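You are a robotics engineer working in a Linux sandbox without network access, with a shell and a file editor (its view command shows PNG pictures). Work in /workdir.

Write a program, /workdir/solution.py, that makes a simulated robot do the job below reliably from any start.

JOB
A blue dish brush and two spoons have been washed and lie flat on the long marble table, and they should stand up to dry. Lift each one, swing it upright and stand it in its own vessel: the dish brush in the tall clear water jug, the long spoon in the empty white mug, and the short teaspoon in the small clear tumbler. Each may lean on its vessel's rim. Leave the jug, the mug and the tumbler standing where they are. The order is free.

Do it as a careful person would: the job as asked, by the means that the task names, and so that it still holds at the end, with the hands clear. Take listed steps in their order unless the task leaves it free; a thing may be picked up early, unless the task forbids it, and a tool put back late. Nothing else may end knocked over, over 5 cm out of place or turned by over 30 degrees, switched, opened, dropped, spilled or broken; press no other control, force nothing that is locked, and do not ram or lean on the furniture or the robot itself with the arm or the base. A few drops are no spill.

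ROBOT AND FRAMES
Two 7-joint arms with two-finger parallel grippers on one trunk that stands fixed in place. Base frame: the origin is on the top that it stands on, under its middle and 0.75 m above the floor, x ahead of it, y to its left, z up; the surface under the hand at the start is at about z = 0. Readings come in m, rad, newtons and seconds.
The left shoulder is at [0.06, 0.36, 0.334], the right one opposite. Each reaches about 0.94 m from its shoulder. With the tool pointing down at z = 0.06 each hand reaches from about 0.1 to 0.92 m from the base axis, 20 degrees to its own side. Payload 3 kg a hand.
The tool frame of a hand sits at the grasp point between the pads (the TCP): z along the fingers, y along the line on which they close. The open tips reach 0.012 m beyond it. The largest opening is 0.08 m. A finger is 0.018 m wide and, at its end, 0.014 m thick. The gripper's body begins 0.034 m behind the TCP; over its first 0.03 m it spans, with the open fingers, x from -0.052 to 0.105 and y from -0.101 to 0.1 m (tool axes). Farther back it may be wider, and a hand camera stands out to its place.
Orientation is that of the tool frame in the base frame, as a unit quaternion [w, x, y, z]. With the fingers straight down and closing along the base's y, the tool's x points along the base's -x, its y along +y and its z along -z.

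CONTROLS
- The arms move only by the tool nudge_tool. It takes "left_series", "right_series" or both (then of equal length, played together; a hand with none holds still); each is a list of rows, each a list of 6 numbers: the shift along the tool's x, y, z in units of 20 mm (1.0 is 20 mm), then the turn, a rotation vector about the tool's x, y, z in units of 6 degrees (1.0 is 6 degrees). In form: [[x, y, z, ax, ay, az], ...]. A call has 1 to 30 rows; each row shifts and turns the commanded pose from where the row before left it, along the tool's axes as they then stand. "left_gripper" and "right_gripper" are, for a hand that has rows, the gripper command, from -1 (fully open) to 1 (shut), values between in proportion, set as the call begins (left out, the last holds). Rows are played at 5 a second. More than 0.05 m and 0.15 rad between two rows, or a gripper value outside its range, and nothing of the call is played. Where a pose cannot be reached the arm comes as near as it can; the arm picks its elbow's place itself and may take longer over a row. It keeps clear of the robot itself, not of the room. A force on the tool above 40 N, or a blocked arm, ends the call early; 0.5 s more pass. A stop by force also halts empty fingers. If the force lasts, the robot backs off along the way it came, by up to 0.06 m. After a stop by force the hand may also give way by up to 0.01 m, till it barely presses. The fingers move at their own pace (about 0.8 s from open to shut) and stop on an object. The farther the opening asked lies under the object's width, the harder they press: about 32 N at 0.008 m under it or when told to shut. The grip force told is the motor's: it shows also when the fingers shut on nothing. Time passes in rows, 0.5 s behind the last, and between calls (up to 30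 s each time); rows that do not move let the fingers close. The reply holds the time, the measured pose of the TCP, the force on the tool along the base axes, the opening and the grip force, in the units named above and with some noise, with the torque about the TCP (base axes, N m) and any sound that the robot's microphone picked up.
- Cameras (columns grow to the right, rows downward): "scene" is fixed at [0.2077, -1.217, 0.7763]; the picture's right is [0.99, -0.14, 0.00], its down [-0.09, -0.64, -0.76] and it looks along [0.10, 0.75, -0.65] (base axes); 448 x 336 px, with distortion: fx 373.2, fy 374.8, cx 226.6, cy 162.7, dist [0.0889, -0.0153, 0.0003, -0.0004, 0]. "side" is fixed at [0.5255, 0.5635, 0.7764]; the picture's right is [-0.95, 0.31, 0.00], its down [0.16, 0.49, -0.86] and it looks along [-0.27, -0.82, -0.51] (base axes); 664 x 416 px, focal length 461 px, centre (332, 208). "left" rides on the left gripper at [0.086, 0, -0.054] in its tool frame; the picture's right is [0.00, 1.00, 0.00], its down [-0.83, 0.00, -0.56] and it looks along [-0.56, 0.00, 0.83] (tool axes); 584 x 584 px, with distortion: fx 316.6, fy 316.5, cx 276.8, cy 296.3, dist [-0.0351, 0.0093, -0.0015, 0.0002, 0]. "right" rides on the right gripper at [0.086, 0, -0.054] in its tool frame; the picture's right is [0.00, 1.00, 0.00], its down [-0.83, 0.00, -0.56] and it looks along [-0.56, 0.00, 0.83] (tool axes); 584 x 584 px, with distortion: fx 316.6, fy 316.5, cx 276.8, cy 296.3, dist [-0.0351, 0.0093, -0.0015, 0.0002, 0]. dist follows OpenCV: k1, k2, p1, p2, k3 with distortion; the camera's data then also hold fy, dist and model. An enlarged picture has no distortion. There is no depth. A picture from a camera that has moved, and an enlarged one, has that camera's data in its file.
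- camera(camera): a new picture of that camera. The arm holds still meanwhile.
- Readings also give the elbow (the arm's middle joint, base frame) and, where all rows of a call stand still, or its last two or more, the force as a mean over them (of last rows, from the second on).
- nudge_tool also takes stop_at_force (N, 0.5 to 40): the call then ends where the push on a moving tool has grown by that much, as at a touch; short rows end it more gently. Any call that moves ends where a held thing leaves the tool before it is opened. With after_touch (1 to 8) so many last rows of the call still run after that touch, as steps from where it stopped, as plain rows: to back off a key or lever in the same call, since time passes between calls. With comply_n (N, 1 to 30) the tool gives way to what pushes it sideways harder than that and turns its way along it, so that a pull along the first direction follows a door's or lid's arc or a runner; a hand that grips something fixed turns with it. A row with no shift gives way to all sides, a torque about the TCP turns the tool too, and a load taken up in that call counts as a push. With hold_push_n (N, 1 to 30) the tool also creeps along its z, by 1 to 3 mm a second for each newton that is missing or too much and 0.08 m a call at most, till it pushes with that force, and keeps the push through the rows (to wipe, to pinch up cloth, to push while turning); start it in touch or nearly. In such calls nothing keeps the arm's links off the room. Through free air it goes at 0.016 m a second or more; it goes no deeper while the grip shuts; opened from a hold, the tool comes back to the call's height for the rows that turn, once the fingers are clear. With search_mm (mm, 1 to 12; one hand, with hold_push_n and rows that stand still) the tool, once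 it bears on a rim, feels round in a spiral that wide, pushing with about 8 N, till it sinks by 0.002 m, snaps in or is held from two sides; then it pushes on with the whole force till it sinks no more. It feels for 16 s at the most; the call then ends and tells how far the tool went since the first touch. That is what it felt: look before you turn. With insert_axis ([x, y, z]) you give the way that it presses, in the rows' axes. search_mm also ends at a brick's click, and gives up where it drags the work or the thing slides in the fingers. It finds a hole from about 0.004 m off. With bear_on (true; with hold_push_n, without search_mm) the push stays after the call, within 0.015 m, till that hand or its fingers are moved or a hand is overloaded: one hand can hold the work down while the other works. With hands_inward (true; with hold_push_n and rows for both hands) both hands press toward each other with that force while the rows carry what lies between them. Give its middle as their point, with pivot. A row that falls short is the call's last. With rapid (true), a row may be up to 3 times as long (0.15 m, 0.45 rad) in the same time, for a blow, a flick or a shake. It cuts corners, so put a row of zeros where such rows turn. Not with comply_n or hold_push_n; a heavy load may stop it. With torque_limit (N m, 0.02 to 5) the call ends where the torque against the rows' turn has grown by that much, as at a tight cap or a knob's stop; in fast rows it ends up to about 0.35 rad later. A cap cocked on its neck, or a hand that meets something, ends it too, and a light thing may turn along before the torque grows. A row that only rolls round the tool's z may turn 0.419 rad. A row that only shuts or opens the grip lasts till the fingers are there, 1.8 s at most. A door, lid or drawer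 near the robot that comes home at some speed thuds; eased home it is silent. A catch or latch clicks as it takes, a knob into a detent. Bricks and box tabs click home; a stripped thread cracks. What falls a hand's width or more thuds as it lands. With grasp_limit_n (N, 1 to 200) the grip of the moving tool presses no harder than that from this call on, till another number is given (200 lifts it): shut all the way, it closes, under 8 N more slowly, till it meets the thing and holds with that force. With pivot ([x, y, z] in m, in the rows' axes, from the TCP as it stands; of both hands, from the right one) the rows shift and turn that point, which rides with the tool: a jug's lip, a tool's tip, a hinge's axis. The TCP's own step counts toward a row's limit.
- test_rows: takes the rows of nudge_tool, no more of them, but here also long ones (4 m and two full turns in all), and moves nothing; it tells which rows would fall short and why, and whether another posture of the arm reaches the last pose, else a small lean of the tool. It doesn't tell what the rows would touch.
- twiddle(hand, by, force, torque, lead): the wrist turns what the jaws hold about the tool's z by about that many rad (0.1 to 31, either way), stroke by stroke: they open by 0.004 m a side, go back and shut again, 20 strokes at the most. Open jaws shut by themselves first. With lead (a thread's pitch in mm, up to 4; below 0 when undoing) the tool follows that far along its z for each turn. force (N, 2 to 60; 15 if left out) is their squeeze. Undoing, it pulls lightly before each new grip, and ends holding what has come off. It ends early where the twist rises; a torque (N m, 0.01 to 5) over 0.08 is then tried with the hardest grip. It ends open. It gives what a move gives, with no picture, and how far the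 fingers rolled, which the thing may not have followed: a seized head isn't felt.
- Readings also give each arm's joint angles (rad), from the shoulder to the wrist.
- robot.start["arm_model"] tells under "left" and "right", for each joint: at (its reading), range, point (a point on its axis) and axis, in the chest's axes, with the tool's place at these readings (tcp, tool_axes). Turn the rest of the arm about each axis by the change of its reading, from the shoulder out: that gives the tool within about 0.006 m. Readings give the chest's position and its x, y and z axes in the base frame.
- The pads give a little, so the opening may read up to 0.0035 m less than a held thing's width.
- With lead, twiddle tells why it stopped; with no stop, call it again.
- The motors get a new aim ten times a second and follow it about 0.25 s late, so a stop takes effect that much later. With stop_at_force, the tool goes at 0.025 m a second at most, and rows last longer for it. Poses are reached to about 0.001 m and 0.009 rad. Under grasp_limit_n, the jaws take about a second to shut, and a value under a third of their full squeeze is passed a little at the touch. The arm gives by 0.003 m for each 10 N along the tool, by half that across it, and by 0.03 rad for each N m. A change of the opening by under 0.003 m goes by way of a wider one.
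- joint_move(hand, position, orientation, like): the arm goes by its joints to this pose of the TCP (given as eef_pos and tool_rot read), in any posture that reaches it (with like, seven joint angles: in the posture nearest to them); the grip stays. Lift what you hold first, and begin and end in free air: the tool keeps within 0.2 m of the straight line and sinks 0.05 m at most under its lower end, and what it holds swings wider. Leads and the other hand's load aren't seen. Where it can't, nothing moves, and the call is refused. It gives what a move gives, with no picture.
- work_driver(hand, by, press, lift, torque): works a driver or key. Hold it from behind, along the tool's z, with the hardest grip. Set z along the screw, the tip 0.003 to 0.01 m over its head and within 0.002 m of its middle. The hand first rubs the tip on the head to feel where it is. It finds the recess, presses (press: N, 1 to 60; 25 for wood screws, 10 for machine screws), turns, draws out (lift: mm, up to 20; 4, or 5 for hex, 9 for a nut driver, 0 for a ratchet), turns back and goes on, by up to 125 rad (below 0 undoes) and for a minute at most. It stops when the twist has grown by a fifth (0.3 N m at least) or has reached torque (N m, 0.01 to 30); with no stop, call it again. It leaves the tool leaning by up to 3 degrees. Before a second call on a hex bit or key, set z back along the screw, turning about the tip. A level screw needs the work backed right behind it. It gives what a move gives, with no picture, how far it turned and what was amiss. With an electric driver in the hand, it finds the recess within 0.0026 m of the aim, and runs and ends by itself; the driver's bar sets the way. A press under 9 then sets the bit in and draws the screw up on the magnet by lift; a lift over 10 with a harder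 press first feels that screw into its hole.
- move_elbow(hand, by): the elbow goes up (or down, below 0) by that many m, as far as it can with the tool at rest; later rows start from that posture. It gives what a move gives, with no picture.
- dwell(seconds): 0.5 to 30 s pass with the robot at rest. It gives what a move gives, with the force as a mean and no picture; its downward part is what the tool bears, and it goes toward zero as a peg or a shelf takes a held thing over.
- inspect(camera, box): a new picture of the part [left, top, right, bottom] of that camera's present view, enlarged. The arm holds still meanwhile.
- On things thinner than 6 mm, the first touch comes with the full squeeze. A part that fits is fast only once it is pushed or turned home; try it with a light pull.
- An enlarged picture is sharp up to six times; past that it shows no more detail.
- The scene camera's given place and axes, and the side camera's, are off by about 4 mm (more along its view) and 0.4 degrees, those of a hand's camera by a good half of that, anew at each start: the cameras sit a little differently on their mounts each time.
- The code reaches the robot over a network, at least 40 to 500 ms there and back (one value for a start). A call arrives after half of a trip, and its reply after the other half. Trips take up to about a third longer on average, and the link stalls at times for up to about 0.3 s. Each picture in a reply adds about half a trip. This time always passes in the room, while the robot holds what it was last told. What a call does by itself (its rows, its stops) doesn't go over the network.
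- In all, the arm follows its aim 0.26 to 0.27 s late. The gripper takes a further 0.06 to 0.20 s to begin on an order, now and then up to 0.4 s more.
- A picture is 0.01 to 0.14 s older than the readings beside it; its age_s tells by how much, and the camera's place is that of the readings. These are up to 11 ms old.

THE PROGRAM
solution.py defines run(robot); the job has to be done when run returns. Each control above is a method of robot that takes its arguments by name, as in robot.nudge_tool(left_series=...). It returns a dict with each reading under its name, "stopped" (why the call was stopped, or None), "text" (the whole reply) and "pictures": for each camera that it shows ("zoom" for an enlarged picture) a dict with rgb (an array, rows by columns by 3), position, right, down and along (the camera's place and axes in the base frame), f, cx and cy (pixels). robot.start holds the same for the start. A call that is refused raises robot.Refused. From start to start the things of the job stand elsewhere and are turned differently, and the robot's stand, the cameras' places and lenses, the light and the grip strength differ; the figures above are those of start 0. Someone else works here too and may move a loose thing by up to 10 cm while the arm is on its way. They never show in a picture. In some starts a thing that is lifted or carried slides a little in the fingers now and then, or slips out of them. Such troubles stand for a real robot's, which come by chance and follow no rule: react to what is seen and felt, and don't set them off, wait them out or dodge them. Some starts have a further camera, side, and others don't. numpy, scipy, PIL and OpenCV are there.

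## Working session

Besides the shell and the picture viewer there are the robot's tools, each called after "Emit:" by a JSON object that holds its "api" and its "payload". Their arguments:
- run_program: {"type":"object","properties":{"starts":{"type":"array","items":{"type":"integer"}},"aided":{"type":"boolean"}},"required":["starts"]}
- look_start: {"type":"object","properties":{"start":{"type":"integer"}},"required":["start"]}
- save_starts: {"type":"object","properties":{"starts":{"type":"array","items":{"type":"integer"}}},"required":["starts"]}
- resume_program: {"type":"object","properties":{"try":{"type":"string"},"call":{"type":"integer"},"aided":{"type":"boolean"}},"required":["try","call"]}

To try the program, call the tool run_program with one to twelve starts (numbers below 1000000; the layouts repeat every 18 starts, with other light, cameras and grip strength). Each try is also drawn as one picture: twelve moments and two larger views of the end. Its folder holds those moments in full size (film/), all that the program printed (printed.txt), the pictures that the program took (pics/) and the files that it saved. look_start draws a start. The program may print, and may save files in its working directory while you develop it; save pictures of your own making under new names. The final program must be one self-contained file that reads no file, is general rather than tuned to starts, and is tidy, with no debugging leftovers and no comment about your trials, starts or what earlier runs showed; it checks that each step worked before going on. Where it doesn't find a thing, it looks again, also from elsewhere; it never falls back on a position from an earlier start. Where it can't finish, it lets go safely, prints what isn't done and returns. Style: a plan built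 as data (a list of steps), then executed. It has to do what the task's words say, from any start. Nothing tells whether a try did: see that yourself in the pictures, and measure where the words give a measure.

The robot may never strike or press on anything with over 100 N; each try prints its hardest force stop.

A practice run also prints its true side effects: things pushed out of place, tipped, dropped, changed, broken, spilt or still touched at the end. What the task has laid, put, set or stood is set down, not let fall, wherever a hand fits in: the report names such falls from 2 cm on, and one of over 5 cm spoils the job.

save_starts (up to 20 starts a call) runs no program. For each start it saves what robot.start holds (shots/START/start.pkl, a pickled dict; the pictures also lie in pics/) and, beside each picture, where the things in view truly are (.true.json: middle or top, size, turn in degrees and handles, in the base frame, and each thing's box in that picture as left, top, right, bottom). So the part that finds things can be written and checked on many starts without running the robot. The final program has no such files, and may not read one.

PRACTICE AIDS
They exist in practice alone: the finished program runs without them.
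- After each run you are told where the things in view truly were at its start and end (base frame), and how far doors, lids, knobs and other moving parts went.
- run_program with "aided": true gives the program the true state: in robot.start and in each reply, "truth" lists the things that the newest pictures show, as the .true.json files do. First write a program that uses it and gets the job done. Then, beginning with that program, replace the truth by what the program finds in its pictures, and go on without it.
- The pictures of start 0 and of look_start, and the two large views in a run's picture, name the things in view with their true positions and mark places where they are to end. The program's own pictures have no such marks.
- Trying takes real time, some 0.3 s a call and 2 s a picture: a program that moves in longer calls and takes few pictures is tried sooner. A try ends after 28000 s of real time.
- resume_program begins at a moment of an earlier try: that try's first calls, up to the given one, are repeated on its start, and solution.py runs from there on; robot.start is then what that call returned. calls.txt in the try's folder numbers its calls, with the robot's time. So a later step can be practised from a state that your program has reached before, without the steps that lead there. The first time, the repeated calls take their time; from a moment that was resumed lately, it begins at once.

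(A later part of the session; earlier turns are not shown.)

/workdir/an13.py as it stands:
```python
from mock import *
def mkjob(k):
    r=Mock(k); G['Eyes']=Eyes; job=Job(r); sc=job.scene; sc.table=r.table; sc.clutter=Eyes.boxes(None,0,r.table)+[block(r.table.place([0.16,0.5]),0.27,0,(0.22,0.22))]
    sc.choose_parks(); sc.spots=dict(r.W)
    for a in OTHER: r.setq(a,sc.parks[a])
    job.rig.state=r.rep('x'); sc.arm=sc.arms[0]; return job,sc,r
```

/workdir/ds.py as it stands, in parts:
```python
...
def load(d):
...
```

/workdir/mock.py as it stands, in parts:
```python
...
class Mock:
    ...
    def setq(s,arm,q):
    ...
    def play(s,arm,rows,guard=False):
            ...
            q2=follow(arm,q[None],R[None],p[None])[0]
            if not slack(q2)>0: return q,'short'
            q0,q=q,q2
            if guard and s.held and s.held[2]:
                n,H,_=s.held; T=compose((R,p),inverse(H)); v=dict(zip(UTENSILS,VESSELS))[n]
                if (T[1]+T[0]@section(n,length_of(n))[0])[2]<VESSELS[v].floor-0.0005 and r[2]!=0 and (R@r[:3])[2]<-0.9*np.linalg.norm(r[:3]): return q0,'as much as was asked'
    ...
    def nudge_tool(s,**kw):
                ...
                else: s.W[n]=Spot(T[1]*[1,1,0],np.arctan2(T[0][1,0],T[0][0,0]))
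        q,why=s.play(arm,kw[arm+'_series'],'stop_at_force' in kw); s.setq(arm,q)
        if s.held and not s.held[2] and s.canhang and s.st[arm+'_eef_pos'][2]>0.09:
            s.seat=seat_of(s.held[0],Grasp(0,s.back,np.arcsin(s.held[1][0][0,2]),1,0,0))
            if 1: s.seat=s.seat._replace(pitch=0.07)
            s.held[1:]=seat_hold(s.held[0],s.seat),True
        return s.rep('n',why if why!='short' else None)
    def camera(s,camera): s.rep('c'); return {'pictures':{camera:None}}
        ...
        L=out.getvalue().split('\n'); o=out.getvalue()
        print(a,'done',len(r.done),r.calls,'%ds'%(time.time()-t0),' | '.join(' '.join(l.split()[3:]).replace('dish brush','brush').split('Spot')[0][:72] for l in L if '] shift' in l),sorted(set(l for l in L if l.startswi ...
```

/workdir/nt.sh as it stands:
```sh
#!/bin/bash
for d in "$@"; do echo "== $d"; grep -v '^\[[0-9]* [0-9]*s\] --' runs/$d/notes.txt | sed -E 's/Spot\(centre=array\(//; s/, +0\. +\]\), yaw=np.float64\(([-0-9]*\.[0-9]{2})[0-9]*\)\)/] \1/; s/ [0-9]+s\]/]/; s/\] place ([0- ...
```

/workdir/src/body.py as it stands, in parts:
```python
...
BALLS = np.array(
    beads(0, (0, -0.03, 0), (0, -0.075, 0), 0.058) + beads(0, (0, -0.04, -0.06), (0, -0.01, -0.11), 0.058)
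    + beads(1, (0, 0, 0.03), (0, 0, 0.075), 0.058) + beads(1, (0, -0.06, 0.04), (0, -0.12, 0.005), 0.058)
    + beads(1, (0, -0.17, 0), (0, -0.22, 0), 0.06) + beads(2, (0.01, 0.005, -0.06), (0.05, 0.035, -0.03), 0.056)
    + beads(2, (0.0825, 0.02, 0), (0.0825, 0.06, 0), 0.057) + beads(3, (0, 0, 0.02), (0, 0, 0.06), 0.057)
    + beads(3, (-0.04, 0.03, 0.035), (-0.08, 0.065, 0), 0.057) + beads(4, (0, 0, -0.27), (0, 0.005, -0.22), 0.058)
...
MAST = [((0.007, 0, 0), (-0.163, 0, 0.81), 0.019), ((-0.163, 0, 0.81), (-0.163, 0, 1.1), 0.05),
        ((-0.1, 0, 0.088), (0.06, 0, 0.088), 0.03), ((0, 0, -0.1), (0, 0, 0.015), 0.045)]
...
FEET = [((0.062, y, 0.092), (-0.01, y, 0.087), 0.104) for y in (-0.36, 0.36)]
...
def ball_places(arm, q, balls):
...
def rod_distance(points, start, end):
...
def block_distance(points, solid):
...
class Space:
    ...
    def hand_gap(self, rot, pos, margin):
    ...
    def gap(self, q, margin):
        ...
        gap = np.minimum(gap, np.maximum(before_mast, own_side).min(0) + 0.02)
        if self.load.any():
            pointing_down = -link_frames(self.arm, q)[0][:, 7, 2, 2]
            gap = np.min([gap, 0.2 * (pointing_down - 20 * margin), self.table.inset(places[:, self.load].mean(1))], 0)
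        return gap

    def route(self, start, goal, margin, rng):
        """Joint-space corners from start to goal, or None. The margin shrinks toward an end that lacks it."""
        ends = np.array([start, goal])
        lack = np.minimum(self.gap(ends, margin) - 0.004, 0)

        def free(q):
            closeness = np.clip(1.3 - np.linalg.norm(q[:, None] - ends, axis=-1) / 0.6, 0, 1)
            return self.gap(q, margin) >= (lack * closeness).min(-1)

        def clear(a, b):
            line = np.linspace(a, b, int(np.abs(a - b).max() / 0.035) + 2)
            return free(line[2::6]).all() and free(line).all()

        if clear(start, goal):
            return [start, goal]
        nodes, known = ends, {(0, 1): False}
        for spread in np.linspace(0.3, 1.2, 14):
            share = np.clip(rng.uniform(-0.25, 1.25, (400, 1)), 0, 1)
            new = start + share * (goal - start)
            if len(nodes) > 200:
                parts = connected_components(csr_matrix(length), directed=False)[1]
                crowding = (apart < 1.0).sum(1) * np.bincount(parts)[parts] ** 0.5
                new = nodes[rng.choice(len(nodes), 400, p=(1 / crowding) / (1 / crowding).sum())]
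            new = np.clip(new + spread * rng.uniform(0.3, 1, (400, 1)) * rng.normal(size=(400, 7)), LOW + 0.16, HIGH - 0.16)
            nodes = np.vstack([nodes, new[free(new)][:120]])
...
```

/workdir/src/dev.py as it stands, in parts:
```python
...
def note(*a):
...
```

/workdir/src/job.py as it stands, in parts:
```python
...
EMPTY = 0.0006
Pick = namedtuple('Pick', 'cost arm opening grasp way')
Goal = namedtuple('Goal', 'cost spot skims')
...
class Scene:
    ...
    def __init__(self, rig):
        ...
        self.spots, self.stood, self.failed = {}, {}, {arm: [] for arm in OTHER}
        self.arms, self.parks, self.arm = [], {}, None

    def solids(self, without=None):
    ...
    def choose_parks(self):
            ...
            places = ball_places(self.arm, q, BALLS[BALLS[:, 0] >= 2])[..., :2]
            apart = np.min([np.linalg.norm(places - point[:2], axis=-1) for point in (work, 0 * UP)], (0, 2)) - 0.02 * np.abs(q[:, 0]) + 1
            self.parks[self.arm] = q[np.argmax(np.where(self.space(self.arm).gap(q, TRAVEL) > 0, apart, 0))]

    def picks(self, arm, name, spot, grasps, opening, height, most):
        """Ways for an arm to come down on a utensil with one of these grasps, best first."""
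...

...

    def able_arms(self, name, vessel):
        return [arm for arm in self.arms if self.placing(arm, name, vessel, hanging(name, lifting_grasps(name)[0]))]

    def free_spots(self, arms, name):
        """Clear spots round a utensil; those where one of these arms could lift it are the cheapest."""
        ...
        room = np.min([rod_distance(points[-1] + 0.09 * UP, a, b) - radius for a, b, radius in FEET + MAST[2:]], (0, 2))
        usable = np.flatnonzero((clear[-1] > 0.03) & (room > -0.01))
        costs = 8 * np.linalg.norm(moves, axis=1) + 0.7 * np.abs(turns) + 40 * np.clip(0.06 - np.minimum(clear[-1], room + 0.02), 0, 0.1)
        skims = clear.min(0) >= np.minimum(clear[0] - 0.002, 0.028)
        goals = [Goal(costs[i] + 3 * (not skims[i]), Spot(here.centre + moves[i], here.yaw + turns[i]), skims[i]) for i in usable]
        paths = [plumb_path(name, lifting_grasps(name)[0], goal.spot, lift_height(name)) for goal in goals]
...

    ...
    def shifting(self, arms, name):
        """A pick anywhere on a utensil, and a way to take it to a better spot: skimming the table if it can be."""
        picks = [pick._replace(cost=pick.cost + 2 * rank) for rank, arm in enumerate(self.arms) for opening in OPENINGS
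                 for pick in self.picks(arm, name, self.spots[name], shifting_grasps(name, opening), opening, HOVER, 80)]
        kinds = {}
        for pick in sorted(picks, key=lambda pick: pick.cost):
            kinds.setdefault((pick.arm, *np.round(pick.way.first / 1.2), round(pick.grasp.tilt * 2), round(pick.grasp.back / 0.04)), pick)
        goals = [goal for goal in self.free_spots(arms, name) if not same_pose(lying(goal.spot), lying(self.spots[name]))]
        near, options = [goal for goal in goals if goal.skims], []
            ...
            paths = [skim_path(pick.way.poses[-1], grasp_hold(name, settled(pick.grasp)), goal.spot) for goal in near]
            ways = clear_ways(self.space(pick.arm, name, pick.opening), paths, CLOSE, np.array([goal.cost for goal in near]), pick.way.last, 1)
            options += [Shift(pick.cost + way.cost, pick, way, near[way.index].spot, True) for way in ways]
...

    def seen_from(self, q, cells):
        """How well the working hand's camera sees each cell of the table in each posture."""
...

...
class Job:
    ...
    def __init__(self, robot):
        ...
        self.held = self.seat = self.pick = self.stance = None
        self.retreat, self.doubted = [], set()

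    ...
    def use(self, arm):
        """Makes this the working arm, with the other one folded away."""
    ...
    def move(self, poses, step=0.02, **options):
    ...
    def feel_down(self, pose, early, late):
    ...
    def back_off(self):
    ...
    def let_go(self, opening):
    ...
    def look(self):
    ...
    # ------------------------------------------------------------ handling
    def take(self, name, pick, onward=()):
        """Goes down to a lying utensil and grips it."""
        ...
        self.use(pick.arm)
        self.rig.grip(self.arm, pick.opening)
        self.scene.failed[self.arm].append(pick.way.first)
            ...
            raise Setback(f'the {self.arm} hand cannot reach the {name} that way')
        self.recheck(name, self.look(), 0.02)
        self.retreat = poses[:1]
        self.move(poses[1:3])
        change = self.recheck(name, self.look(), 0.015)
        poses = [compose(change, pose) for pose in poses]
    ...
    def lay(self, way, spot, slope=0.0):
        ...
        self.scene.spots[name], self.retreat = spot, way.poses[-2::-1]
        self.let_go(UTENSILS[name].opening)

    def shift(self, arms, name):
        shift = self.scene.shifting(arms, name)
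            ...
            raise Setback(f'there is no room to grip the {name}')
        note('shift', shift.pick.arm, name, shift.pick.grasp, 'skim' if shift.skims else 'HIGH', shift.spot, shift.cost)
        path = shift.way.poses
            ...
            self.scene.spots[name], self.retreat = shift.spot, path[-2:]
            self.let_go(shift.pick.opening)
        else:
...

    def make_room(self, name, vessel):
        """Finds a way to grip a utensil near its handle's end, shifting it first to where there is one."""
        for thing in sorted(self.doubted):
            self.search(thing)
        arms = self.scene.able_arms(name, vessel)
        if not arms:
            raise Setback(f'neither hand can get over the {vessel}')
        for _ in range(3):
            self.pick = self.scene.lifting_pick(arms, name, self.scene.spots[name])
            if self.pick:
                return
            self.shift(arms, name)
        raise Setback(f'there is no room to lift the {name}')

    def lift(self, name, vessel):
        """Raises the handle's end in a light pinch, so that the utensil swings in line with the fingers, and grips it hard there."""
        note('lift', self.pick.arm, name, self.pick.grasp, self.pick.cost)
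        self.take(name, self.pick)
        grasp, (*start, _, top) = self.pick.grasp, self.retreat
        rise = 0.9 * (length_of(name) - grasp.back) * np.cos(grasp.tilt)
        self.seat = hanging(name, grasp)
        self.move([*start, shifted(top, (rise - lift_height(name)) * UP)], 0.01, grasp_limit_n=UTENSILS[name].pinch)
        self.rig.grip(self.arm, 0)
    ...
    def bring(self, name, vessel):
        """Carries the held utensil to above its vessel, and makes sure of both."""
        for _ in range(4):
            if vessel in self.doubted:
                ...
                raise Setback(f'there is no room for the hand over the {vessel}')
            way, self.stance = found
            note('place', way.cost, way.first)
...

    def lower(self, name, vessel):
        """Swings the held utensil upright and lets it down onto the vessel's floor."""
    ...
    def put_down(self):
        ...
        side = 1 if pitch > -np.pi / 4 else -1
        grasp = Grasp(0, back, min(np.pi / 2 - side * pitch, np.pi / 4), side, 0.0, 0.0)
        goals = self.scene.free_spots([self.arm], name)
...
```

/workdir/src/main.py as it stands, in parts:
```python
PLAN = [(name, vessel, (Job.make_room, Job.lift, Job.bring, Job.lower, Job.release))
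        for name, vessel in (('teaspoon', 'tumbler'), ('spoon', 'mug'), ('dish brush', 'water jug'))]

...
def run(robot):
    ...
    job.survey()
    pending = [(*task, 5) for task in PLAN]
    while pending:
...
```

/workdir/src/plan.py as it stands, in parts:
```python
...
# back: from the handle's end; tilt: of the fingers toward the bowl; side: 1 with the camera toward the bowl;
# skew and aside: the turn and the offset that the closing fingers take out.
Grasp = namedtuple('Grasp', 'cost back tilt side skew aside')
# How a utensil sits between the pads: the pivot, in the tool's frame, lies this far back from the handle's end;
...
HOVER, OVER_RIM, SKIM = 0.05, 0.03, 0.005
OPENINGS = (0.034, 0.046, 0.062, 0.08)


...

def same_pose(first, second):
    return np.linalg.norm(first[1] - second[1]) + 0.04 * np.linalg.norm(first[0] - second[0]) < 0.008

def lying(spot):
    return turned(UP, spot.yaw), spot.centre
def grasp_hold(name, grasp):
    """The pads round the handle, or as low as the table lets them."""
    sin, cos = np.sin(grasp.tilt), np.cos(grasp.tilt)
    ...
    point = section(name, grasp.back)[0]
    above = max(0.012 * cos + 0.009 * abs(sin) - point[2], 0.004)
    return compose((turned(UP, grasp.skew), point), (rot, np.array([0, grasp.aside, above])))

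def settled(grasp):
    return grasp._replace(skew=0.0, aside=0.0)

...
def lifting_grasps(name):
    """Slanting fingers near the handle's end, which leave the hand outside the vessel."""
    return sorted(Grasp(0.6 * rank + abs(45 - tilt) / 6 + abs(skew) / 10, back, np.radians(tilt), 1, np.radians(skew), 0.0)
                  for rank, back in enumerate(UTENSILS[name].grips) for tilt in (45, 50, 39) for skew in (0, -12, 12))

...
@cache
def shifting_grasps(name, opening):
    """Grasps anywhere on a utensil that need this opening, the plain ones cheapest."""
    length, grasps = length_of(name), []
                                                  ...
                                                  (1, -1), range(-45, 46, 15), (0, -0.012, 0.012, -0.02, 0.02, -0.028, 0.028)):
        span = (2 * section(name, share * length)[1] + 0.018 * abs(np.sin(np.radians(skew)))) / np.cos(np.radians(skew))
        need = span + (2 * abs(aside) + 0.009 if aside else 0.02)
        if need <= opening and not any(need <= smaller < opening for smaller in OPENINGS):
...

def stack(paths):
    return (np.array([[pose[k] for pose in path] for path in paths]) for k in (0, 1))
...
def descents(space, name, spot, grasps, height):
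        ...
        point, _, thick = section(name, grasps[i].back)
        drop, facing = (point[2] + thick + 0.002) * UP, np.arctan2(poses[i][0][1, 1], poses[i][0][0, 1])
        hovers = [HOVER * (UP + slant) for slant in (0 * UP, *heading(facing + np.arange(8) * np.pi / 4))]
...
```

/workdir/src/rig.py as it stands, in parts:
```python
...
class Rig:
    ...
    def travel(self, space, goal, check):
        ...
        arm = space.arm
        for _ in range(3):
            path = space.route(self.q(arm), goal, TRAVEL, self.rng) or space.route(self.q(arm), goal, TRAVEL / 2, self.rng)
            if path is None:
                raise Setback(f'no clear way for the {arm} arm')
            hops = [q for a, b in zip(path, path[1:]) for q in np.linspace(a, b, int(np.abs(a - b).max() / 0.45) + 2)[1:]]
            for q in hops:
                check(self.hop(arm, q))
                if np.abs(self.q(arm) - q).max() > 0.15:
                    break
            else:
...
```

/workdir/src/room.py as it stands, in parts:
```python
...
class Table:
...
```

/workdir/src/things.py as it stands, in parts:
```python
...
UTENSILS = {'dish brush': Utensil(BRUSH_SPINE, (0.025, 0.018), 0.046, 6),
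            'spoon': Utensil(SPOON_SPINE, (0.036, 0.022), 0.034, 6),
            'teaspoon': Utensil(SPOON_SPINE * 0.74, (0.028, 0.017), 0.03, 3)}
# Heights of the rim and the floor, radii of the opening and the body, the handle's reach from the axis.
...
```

View /tmp/a.png

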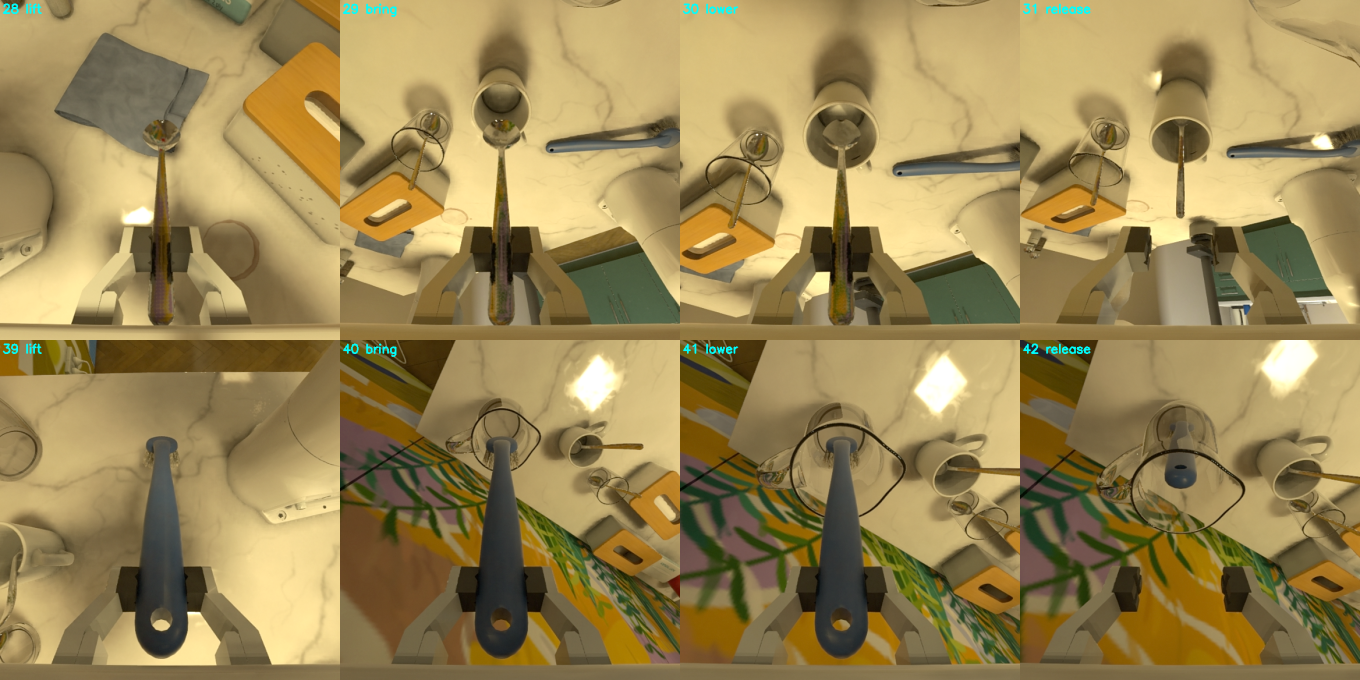

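```bash
cd /workdir; cat > an19.py <<'E'
from an13 import *
rng=np.random.default_rng(0)
for k in (1,2,9):
    job,sc,r=mkjob(k); name='teaspoon'; spot=sc.spots[name]
    for width in (0.0,0.04,0.08):
        N=200000; R=Rotation.random(N,rng).as_matrix(); R=R[R[:,2,2]<-0.35]; N=len(R)
        corners=np.array([(x,s*(width/2+y),0.012) for x in(-.009,.009) for s in(-1,1) for y in(0,.014)])
        C=corners@np.swapaxes(R,1,2); low=C[np.arange(N),C[...,2].argmin(1)]
        back=rng.choice([0.005,0.012,0.02,0.10,0.115,0.125,0.133],N); p,w,t=section(name,back); p[:,2]+=np.where(back>.09,0,t)
        P=p@lying(spot)[0].T+spot.centre-low
        space=sc.space('right' if k==1 else 'left',name,max(width,1e-4)); g=space.hand_gap(R,P,CLOSE); i=np.argsort(-g)[:3]
        print(k,width,[(round(g[j],4),back[j],np.round(np.degrees(np.arcsin(R[j,2]))).tolist()) for j in i],(g>0).sum())
E
python3 an19.py | sed 's/np.float64//g'
```

```text
1 0.0 [((-0.0022), (0.005), [60.0, 1.0, -30.0]), ((-0.0029), (0.005), [59.0, -7.0, -30.0]), ((-0.0036), (0.005), [50.0, 15.0, -36.0])] 0
1 0.04 [((0.0021), (0.012), [58.0, 6.0, -31.0]), ((0.0003), (0.012), [55.0, 6.0, -35.0]), ((-0.0003), (0.005), [60.0, 6.0, -29.0])] 2
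1 0.08 [((0.0066), (0.005), [42.0, -1.0, -48.0]), ((0.0052), (0.005), [-35.0, 36.0, -35.0]), ((0.0052), (0.005), [54.0, 14.0, -32.0])] 42
2 0.0 [((-0.0012), (0.133), [-32.0, -25.0, -47.0]), ((-0.0012), (0.133), [-32.0, -28.0, -45.0]), ((-0.0013), (0.133), [-33.0, -27.0, -45.0])] 0
2 0.04 [((0.002), (0.133), [-31.0, -31.0, -43.0]), ((0.0017), (0.133), [-36.0, -22.0, -46.0]), ((-0.0011), (0.133), [-34.0, 0.0, -56.0])] 2
2 0.08 [((0.0058), (0.133), [-38.0, -24.0, -42.0]), ((0.0054), (0.133), [-36.0, -38.0, -31.0]), ((0.0037), (0.133), [-34.0, 17.0, -51.0])] 25
9 0.0 [((0.0124), (0.133), [51.0, -12.0, -37.0]), ((0.012), (0.133), [44.0, 17.0, -41.0]), ((0.0115), (0.133), [51.0, -11.0, -36.0])] 328
9 0.04 [((0.0198), (0.133), [47.0, 2.0, -43.0]), ((0.019), (0.133), [46.0, -1.0, -44.0]), ((0.0169), (0.133), [43.0, -1.0, -47.0])] 599
9 0.08 [((0.0261), (0.133), [46.0, -6.0, -44.0]), ((0.0251), (0.133), [47.0, -7.0, -43.0]), ((0.0246), (0.133), [46.0, -7.0, -43.0])] 1250
```

```bash
cd /workdir; cp -r src src_v1; cat > ed.py <<'E'
def sub(f,a,b,n=1):
    s=open('/workdir/src/'+f).read(); assert s.count(a)>=1,(f,a); open('/workdir/src/'+f,'w').write(s.replace(a,b) if n==0 else s.replace(a,b,n))
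def cut(f,a,b,new):
    """replace from the start of a up to the start of b"""
    s=open('/workdir/src/'+f).read(); i=s.index(a); j=s.index(b,i+1) if b else len(s); open('/workdir/src/'+f,'w').write(s[:i]+new+s[j:])
E
python3 - <<'E'
from ed import *
# ---- body: care constraints apart from the collision gap
cut('body.py',"        if self.load.any():","        def clear(a, b):",'''        return gap

    def care(self, q, ceiling):
        """How well a load is carried: hanging down, low, and over open table, where it can be had again should it slip."""
        if not self.load.any():
            return np.ones((len(q), 1))
        places, solids = ball_places(self.arm, q, self.balls[self.load]), np.array(self.solids)
        middle, pointing_down = places.mean(1), -link_frames(self.arm, q)[0][:, 7, 2, 2]
        off_boxes = np.min([block_distance(middle * [1, 1, 0], solid) for solid in solids[solids[:, 4:6].min(1) > 0]], 0)
        return np.stack([0.2 * (pointing_down - 0.65), ceiling - places[..., 2].min(1), self.table.inset(middle) - 0.1, off_boxes - 0.06], -1)

    def route(self, start, goal, margin, leeway, rng):
        """Joint-space corners from start to goal, or None. What is asked of the way shrinks toward an end that lacks it."""
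        ends = np.array([start, goal])
        ceiling = ball_places(self.arm, ends, self.balls[self.load])[..., 2].min(1, initial=1).max() + 0.07

        def gaps(q):
            return np.c_[self.gap(q, margin), self.care(q, ceiling) + leeway]

        lack = np.minimum(gaps(ends) - 0.004, 0)

        def free(q):
            closeness = np.clip(1.3 - np.linalg.norm(q[:, None] - ends, axis=-1) / 0.6, 0, 1)
            return (gaps(q) >= (lack * closeness[..., None]).min(1)).all(1)

''')
cut('rig.py',"        for _ in range(3):\n            path = space","            hops = ",'''        for _ in range(3):
            paths = (space.route(self.q(arm), goal, *demand, self.rng) for demand in ((TRAVEL, 0), (TRAVEL, 0.06), (TRAVEL / 2, 0.15)))
            path = next(filter(None, paths), None)
            if path is None:
                raise Setback(f'there is no clear way for the {arm} arm')
''')
sub('rig.py',"                if np.abs(self.q(arm) - q).max() > 0.15:\n","                if np.abs(np.subtract(*ball_places(arm, [q, self.q(arm)], BALLS[BALLS[:, 0] >= 2]))).max() > 0.03:\n")
sub('kin.py',"for _ in range(4):","for _ in range(5):")
sub('kin.py',"    return q\ndef follow","    return q\n\n\ndef follow")
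# ---- plan
sub('plan.py',"# skew and aside: the turn and the offset that the closing fingers take out.\nGrasp = namedtuple('Grasp', 'cost back tilt side skew aside')","# skew: the turn that the closing fingers take out.\nGrasp = namedtuple('Grasp', 'cost back tilt side skew')")
sub('plan.py',"OPENINGS = (0.034, 0.046, 0.062, 0.08)\n","WIDE_OPEN = 0.08\n")
sub('plan.py',"The pads round the handle, or as low as the table lets them.","The pads well down round the handle, as far as the table lets them.")
sub('plan.py',"- point[2], 0.004)","- point[2], -0.006)")
sub('plan.py',"np.array([0, grasp.aside, above])","above * UP")
sub('plan.py',"skew=0.0, aside=0.0","skew=0.0")
sub('plan.py',"np.radians(skew), 0.0)\n","np.radians(skew))\n")
cut('plan.py',"@cache\ndef shifting_grasps","def stack(",'''@cache
def shifting_grasps(name):
    """Grasps anywhere on a utensil's handle, the plain ones cheapest."""
    grasps = [Grasp(abs(tilt) / 40 + abs(skew) / 12 + 4 * abs(share - 0.43), share * length_of(name), side * np.radians(tilt), side, np.radians(skew))
              for share, tilt, side, skew in product((0.06, 0.13, 0.2, 0.3, 0.4, 0.48, 0.56), (0, 10, 20, 33, 45, 50, -10, -20), (1, -1), (0, -12, 12, -24, 24))]
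    return [grasp for grasp in grasps if over_utensil(name, grasp)]


def pressings(space, name, spot, rng):
    """Tool poses that set one tip of the open fingers on a lying utensil, with room round the hand."""
    rot = Rotation.random(150000, rng).as_matrix()
    rot = rot[rot[:, 2, 2] < -0.45]
    corners = np.array([(x, side * y, 0.012) for x in (-0.009, 0.009) for side in (-1, 1) for y in (0.04, 0.054)]) @ np.swapaxes(rot, 1, 2)
    lowest = corners[np.arange(len(rot)), corners[..., 2].argmin(1)]
    points, wide, thick = section(name, rng.choice([0.04, 0.08, 0.15, 0.25, 0.78, 0.84, 0.9, 0.94], len(rot)) * length_of(name))
    hollow = (wide > 2 * thick) & (points[:, 0] > 0)
    pos = spot.centre + (points + np.outer(thick * ~hollow, UP)) @ lying(spot)[0].T - lowest
    gap = np.minimum(space.hand_gap(rot, pos, CLOSE), 0.015)
    best = np.argsort(-gap + rng.uniform(0, 0.002, len(gap)))[:100]
    return [(rot[i], pos[i]) for i in best if gap[i] > 0]


def drag_path(pose, move):
    """In from above the far end, down on the utensil, along the table and up again."""
    return [shifted(pose, by) for by in (move + HOVER * UP, 0.3 * move + 0.02 * UP, 0.006 * UP, 0, move / 2, move, move + HOVER * UP)]


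''')
sub('plan.py',"drop, facing = (point[2] + thick + 0.002) * UP,","drop, facing = (max(point[2] + thick, 0.018) + 0.002) * UP,")
sub('things.py',"0.03, 3)","0.032, 2)")
sub('things.py',"0.034, 6)","0.036, 5)")
# ---- job
sub('job.py',"Pick = namedtuple('Pick', 'cost arm opening grasp way')","Pick = namedtuple('Pick', 'cost arm grasp way')")
cut('job.py',"    def picks(self","    def able_arms",'''    def picks(self, arm, name, grasps, height, most):
        """Ways for an arm to come down on a utensil with one of these grasps, best first."""
        space = self.space(arm, name, UTENSILS[name].opening)
        options = descents(space, name, self.spots[name], grasps, height)
        costs = np.array([grasp.cost + 10 * np.linalg.norm((path[0][1] - path[-1][1])[:2]) for grasp, path in options])
        ways = clear_ways(space, [path for _, path in options], CLOSE, costs, most=most)
        return [Pick(way.cost, arm, options[way.index][0], way) for way in ways]

    def lifting_pick(self, arms, name):
        picks = (pick for arm in arms for pick in self.picks(arm, name, lifting_grasps(name), lift_height(name), 18))
        return next((pick for pick in picks if pick.cost < 10), None)

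    def placing(self, arm, name, vessel, seat, onward=False):
        """The best way for an arm to stand a utensil in its vessel, with its stance, or None. Onward: from where the hand is."""
        centre, hold, space = self.spots[vessel].centre, seat_hold(name, seat), self.space(arm, name, UTENSILS[name].opening)
        options = [(placing_path(hold, VESSELS[vessel], stance, centre), stance, cost)
                   for stance, cost in stances(name, VESSELS[vessel], centre, self.table.bounds)]
        if onward:
            aim = self.rig.aim[arm]
            options = [([aim, *path[1:]], stance, cost + 30 * apart(aim, path[0])) for path, stance, cost in options if apart(aim, path[0]) < 0.04]
        ways = clear_ways(space, [option[0] for option in options], CLOSE / (1 + onward), np.array([option[2] for option in options]),
                          space.q if onward else None)
        return (ways[0], options[ways[0].index][1]) if ways else None

''')
cut('plan.py',"def same_pose","def lying",'''def apart(first, second):
    return np.linalg.norm(first[1] - second[1]) + 0.04 * np.linalg.norm(first[0] - second[0])


''')
sub('job.py',"apart = np.min([np.linalg.norm(places - point[:2]","away = np.min([np.linalg.norm(places - point[:2]")
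sub('job.py',"> 0, apart, 0))]","> 0, away, 0))]")
cut('job.py',"    def free_spots","        usable = ",'''    def clearance(self, name, moves, turns):
        """For moves of a lying utensil: its gap to all else along the way, and the room for a hand over it at the end."""
        here, share, along = self.spots[name], np.linspace(0, 1, 13)[:, None, None], sections(name, 7)[0][:, :1]
        points = (here.centre + share * moves)[:, :, None] + along * heading(here.yaw + share[..., 0] * turns)[:, :, None]
        clear = np.min([block_distance(points, solid) for solid in self.solids(name)] + [self.table.inset(points) + 0.01]
                       + [rod_distance(points, *MAST[3][:2]) - MAST[3][2]], (0, 3))
        return clear, np.min([rod_distance(points[-1] + 0.09 * UP, a, b) - radius for a, b, radius in FEET + MAST[2:]], (0, 2))

    def free_spots(self, arms, name):
        """Clear spots round a utensil; those where one of these arms could lift it are the cheapest."""
        here = self.spots[name]
        moves = np.vstack([0 * UP] + [ring(far, 12 if far < 0.15 else 20) for far in (0.04, 0.08, 0.12, 0.17, 0.23, 0.31)])
        moves, turns = np.repeat(moves, 15, 0), np.tile(np.radians(np.arange(-175, 176, 25)), len(moves))
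        clear, room = self.clearance(name, moves, turns)
''')
sub('job.py',"Spot(here.centre + moves[i], here.yaw + turns[i])","here._replace(centre=here.centre + moves[i], yaw=here.yaw + turns[i])")
sub('job.py',"""        picks = [pick._replace(cost=pick.cost + 2 * rank) for rank, arm in enumerate(self.arms) for opening in OPENINGS
                 for pick in self.picks(arm, name, self.spots[name], shifting_grasps(name, opening), opening, HOVER, 80)]
""","""        picks = [pick._replace(cost=pick.cost + 2 * rank) for rank, arm in enumerate(self.arms)
                 for pick in self.picks(arm, name, shifting_grasps(name), HOVER, 120)]
""")
sub('job.py',"if not same_pose(lying(goal.spot), lying(self.spots[name]))]","if apart(lying(goal.spot), lying(self.spots[name])) > 0.008]")
sub('job.py',"self.space(pick.arm, name, pick.opening), paths, CLOSE, np.array([goal.cost for goal in near]), pick.way.last, 1)","self.space(pick.arm, name, UTENSILS[name].opening), paths, CLOSE, np.array([goal.cost for goal in near]), pick.way.last, 1)")
sub('job.py',"    def seen_from(",'''    def dragging(self, name):
        """An arm and a way for it to draw a utensil into the open with one fingertip, or None."""
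        moves = ring(0.08, 16)
        clear, room = self.clearance(name, moves, np.zeros(len(moves)))
        costs = 40 * (np.clip(0.08 - clear[-1], 0, 1) + np.clip(0.08 - room, 0, 1) + 5 * (np.minimum(clear[0], 0.02) - clear.min(0)).clip(0))
        best, options = np.argsort(costs)[:5], []
        for arm in self.arms:
            space = self.space(arm, name, WIDE_OPEN)
            poses = pressings(space, name, self.spots[name], self.rig.rng)
            paths = [drag_path(pose, move) for pose in poses for move in moves[best]]
            options += [(way, arm) for way in clear_ways(space, paths, CLOSE, np.tile(costs[best], len(poses)))]
        return min(options, key=lambda option: option[0].cost, default=None)

    def seen_from(''')
sub('job.py',"self.rig.grip(self.arm, pick.opening)","self.rig.grip(self.arm, UTENSILS[name].opening)")
sub('job.py',"""        self.recheck(name, self.look(), 0.02)
        self.retreat = poses[:1]
        self.move(poses[1:3])
""","""        if apart(poses[0], poses[2]) > 0.02:
            self.recheck(name, self.look(), 0.02)
            self.retreat = poses[:1]
            self.move(poses[1:3])
""")
sub('job.py',"self.let_go(shift.pick.opening)","self.let_go(UTENSILS[name].opening)")
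cut('job.py',"    def shift(self","        note('shift'",'''    def drag(self, name):
        """Sets a fingertip on a utensil that cannot be gripped where it lies, and draws it out."""
        found = self.scene.dragging(name)
        if not found:
            raise Setback(f'there is no room to get at the {name}')
        way, arm = found
        note('drag', arm, name, way.cost, way.poses[3][1], way.poses[3][0][2], way.poses[-2][1] - way.poses[3][1])
        self.approach(arm, way, WIDE_OPEN)
        change = self.recheck(name, self.look(), 0.015)
        _, near, above, press, _, end, clear = (compose(change, pose) for pose in way.poses)
        self.retreat = [near, clear]
        self.move([near, above], 0.01)
        touch = self.feel_down(press, 0.004, 0.015)
        note('touch', touch)
        self.doubted.add(name)
        if touch is None:
            raise Setback(f'the fingertip did not come down on the {name}')
        self.retreat = None
        self.move([shifted(pose, (touch - 0.001) * UP) for pose in (press, end)], 0.005, stop_at_force=15)
        self.retreat = [clear]
        self.back_off()

    def shift(self, name, shift):
        """Grips a utensil and lays it at a better spot."""
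''')
cut('job.py',"    def take(self","        if apart(poses[0]",'''    def approach(self, arm, way, opening, onward=()):
        """Takes the opened hand to the start of a way that it can follow. Till a grip succeeds, the posture counts as a poor one."""
        self.use(arm)
        self.rig.grip(arm, opening)
        self.scene.failed[arm].append(way.first)
        self.travel(way.first)
        if not self.rig.reaches(arm, [*way.poses, *onward]):
            raise Setback(f'the {arm} hand cannot follow its way')

    def take(self, name, pick, onward=()):
        """Goes down to a lying utensil and grips it."""
        poses = pick.way.poses
        self.approach(pick.arm, pick.way, UTENSILS[name].opening, onward)
''')
cut('job.py',"    def make_room","    def lift(",'''    def make_room(self, name, vessel):
        """Finds a way to grip a utensil near its handle's end, moving it first to where there is one."""
        for _ in range(6):
            for thing in sorted(self.doubted):
                self.search(thing)
            arms = self.scene.able_arms(name, vessel)
            if not arms:
                raise Setback(f'neither hand can get over the {vessel}')
            self.pick = self.scene.lifting_pick(arms, name)
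            if self.pick:
                return
            shift = self.scene.shifting(arms, name)
            if shift and shift.cost > 20 and name not in self.put_off:
                self.put_off.add(name)
                raise Setback(f'the {name} is better left till there is more room')
            if shift and shift.pick.cost < 12:
                self.shift(name, shift)
            else:
                self.drag(name)
        raise Setback(f'there is no room to lift the {name}')

''')
sub('job.py',"self.retreat, self.doubted = [], set()","self.retreat, self.doubted, self.put_off = [], set(), set()")
cut('job.py',"            way, self.stance = found","    def lower(",'''            note('place', found[0].cost)
            self.scene.failed[self.arm].append(found[0].first)
            self.travel(found[0].first)
            sight = self.look()
            self.measure_seat(sight)
            self.recheck(vessel, sight, 0.15)
            found = self.scene.placing(self.arm, name, vessel, self.seat, onward=True)
            if found and self.rig.reaches(self.arm, found[0].poses[1:]):
                self.stance = found[1]
                return
        raise Setback(f'the {name} cannot be brought in line with the {vessel}')

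''')
sub('job.py',"side, 0.0, 0.0)","side, 0.0)")
sub('main.py',"(*task, 5)","(*task, 9)")
sub('job.py',"        self.arms, self.parks, self.arm = [], {}, None\n","        self.arms, self.parks, self.arm = [], {}, None\n")
E
python3 - <<'E'
s=open('/workdir/mock.py').read()
s=s.replace("        q,why=s.play(arm,kw[arm+'_series'],'stop_at_force' in kw); s.setq(arm,q)\n","""        q,why=s.play(arm,kw[arm+'_series'],'stop_at_force' in kw)
        if s.st[arm+'_grip_width']>.07 and kw.get('stop_at_force')==3 and len(kw[arm+'_series'])>5: why='as much as was asked'; q=np.array(s.st[arm+'_joint angles'])
        if kw.get('stop_at_force')==15:
            n=min(UTENSILS,key=lambda n:np.linalg.norm(s.W[n].centre-pose[1]) if n in s.W else 9); s.W[n]=s.W[n]._replace(centre=s.W[n].centre+(tool_pose(arm,q)[1]-pose[1])*[1,1,0])
        s.setq(arm,q)
""").replace("if '] shift' in l)","if '] shift' in l or '] drag' in l)").replace("l for l in L if l.startswith(('setback','NOT'))","l.split('] ')[-1] for l in L if 'SETBACK' in l or 'NOT' in l").replace("[:72]","[:52]")
open('/workdir/mock.py','w').write(s)
E
(timeout 570 python3 mock.py 1 9 3 7 10 12 > /tmp/m1.txt &  timeout 570 python3 mock.py 2 4 6 11 15 > /tmp/m2.txt; wait); cat /tmp/m1.txt /tmp/m2.txt | cut -c1-420
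```

```text
1 done 0 {'j': 47, 'c': 15, 'n': 23} 26s left teaspoon 5.4924 [ 0.111 -0.224 0.031] [ 0.777 0 | right spoon (0.7, 0.091, 0.349, -1.0, 0.0) skim  ['SETBACK the teaspoon is better left till there is more room'] CRASH                           ~~~~~^^^^^^^^^^^^^^^^^^^^^^^^^^^^^^^^^^^^^^^^^^^^^ TypeError: Grasp.__new__() takes 6 positional arguments but 7 were given 

9 done 0 {'j': 43, 'c': 15, 'n': 24} 14s left teaspoon 3.6876 [-0.005 0.525 0.037] [ 0.82 -0. | left teaspoon (1.77, 0.078, -0.873, -1.0, 0.0) HIGH  [] CRASH                           ~~~~~^^^^^^^^^^^^^^^^^^^^^^^^^^^^^^^^^^^^^^^^^^^^^ TypeError: Grasp.__new__() takes 6 positional arguments but 7 were given 

3 done 0 {'j': 27, 'c': 12, 'n': 16} 23s right spoon (0.37, 0.076, 0.175, -1.0, 0.0) skim  ['SETBACK the teaspoon is better left till there is more room'] CRASH                           ~~~~~^^^^^^^^^^^^^^^^^^^^^^^^^^^^^^^^^^^^^^^^^^^^^ TypeError: Grasp.__new__() takes 6 positional arguments but 7 were given 

7 done 0 {'j': 21, 'c': 9, 'n': 8} 3s  [] CRASH                           ~~~~~^^^^^^^^^^^^^^^^^^^^^^^^^^^^^^^^^^^^^^^^^^^^^ TypeError: Grasp.__new__() takes 6 positional arguments but 7 were given 

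10 done 0 {'j': 32, 'c': 9, 'n': 8} 31s  ['SETBACK the spoon is better left till there is more room', 'SETBACK the teaspoon is better left till there is more room'] CRASH                           ~~~~~^^^^^^^^^^^^^^^^^^^^^^^^^^^^^^^^^^^^^^^^^^^^^ TypeError: Grasp.__new__() takes 6 positional arguments but 7 were given 

12 done 0 {'j': 28, 'c': 12, 'n': 16} 12s right spoon (1.73, 0.011, 0.175, 1.0, 0.0) skim  ['SETBACK the teaspoon is better left till there is more room'] CRASH                           ~~~~~^^^^^^^^^^^^^^^^^^^^^^^^^^^^^^^^^^^^^^^^^^^^^ TypeError: Grasp.__new__() takes 6 positional arguments but 7 were given 

2 done 0 {'j': 45, 'c': 12, 'n': 16} 19s left spoon (0.77, 0.057, -0.175, -1.0, 0.0) skim  ['SETBACK there is no room to get at the teaspoon'] CRASH                           ~~~~~^^^^^^^^^^^^^^^^^^^^^^^^^^^^^^^^^^^^^^^^^^^^^ TypeError: Grasp.__new__() takes 6 positional arguments but 7 were given 

4 done 0 {'j': 23, 'c': 9, 'n': 6} 3s  [] CRASH                           ~~~~~^^^^^^^^^^^^^^^^^^^^^^^^^^^^^^^^^^^^^^^^^^^^^ TypeError: Grasp.__new__() takes 6 positional arguments but 7 were given 

6 done 0 {'j': 26, 'c': 9, 'n': 8} 2s  [] CRASH                           ~~~~~^^^^^^^^^^^^^^^^^^^^^^^^^^^^^^^^^^^^^^^^^^^^^ TypeError: Grasp.__new__() takes 6 positional arguments but 7 were given 

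11 done 0 {'j': 25, 'c': 9, 'n': 6} 3s  [] CRASH                           ~~~~~^^^^^^^^^^^^^^^^^^^^^^^^^^^^^^^^^^^^^^^^^^^^^ TypeError: Grasp.__new__() takes 6 positional arguments but 7 were given 

15 done 0 {'j': 39, 'c': 12, 'n': 17} 8s left teaspoon (0.12, 0.056, 0.0, 1.0, 0.0) skim  [] CRASH                           ~~~~~^^^^^^^^^^^^^^^^^^^^^^^^^^^^^^^^^^^^^^^^^^^^^ TypeError: Grasp.__new__() takes 6 positional arguments but 7 were given 
```

```bash
cd /workdir; sed -i 's/,1,0,0))/,1,0))/' mock.py; (timeout 570 python3 mock.py 1 9 3 7 10 12 > /tmp/m1.txt &  timeout 570 python3 mock.py 2 4 6 11 15 > /tmp/m2.txt; wait); cat /tmp/m1.txt /tmp/m2.txt | sed 's/teaspoon/tsp/g; s/SETBACK the //g; s/till there is more room//g'| cut -c1-420
```

```text
1 done 3 {'j': 88, 'c': 36, 'n': 80} 44s left tsp 5.4924 [ 0.111 -0.224 0.031] [ 0.777 0 | right spoon (0.7, 0.091, 0.349, -1.0, 0.0) skim  | right brush (0.37, 0.099, -0.175, -1.0, 0.0) skim  ['tsp is better left '] 
9 done 3 {'j': 75, 'c': 36, 'n': 79} 35s left tsp 3.6876 [-0.005 0.525 0.037] [ 0.82 -0. | left tsp (1.77, 0.078, -0.873, -1.0, 0.0) HIGH  | left brush (0.12, 0.099, 0.0, 1.0, 0.0) skim  [] 
3 done 3 {'j': 74, 'c': 36, 'n': 83} 53s right spoon (0.37, 0.076, 0.175, -1.0, 0.0) skim  | left brush (0.12, 0.099, -0.0, -1.0, 0.0) skim  | left tsp (0.2, 0.067, -0.0, -1.0, 0.0) skim  ['tsp is better left '] 
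7 done 3 {'j': 63, 'c': 30, 'n': 61} 24s left spoon 1.2069 [-0.021 -0.19 0.053] [ 0.106 -0.63 [] 
10 done 3 {'j': 111, 'c': 33, 'n': 74} 80s left tsp (0.52, 0.078, 0.0, 1.0, 0.0) HIGH  | left spoon (1.45, 0.025, -0.175, -1.0, 0.0) skim  ['spoon is better left ', 'tsp is better left '] 
12 done 3 {'j': 79, 'c': 39, 'n': 91} 55s right spoon (1.73, 0.011, 0.175, 1.0, 0.0) skim  | right brush (0.7, 0.119, -0.349, -1.0, 0.0) skim  | right tsp (3.77, 0.078, -0.873, -1.0, -0.419) s | right tsp (2.37, 0.056, -0.175, -1.0, -0.419) s ['tsp is better left '] 
2 done 2 {'j': 70, 'c': 26, 'n': 64} 113s left spoon (0.77, 0.057, -0.175, -1.0, 0.0) skim  | left brush (0.945, 0.099, 0.576, 1.0, 0.0) HIGH  ['NOT DONE tsp', 'dish brush is better left ', 'SETBACK there is no room to get at the tsp'] 
4 done 3 {'j': 71, 'c': 33, 'n': 72} 37s right spoon (0.37, 0.076, -0.175, 1.0, 0.0) skim  | left brush (0.12, 0.099, 0.0, 1.0, 0.0) skim  [] 
6 done 3 {'j': 82, 'c': 33, 'n': 72} 51s left spoon (0.45, 0.091, 0.175, 1.0, 0.0) skim  | right brush (0.45, 0.119, 0.175, -1.0, 0.0) skim  [] 
11 done 3 {'j': 105, 'c': 30, 'n': 63} 41s right spoon (0.2, 0.091, 0.0, 1.0, 0.0) HIGH  [] 
15 done 3 {'j': 91, 'c': 36, 'n': 81} 33s left tsp (0.12, 0.056, 0.0, 1.0, 0.0) skim  | left spoon (0.12, 0.076, -0.0, -1.0, 0.0) skim  | right brush (1.77, 0.139, -0.175, -1.0, 0.209) skim  [] 
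```

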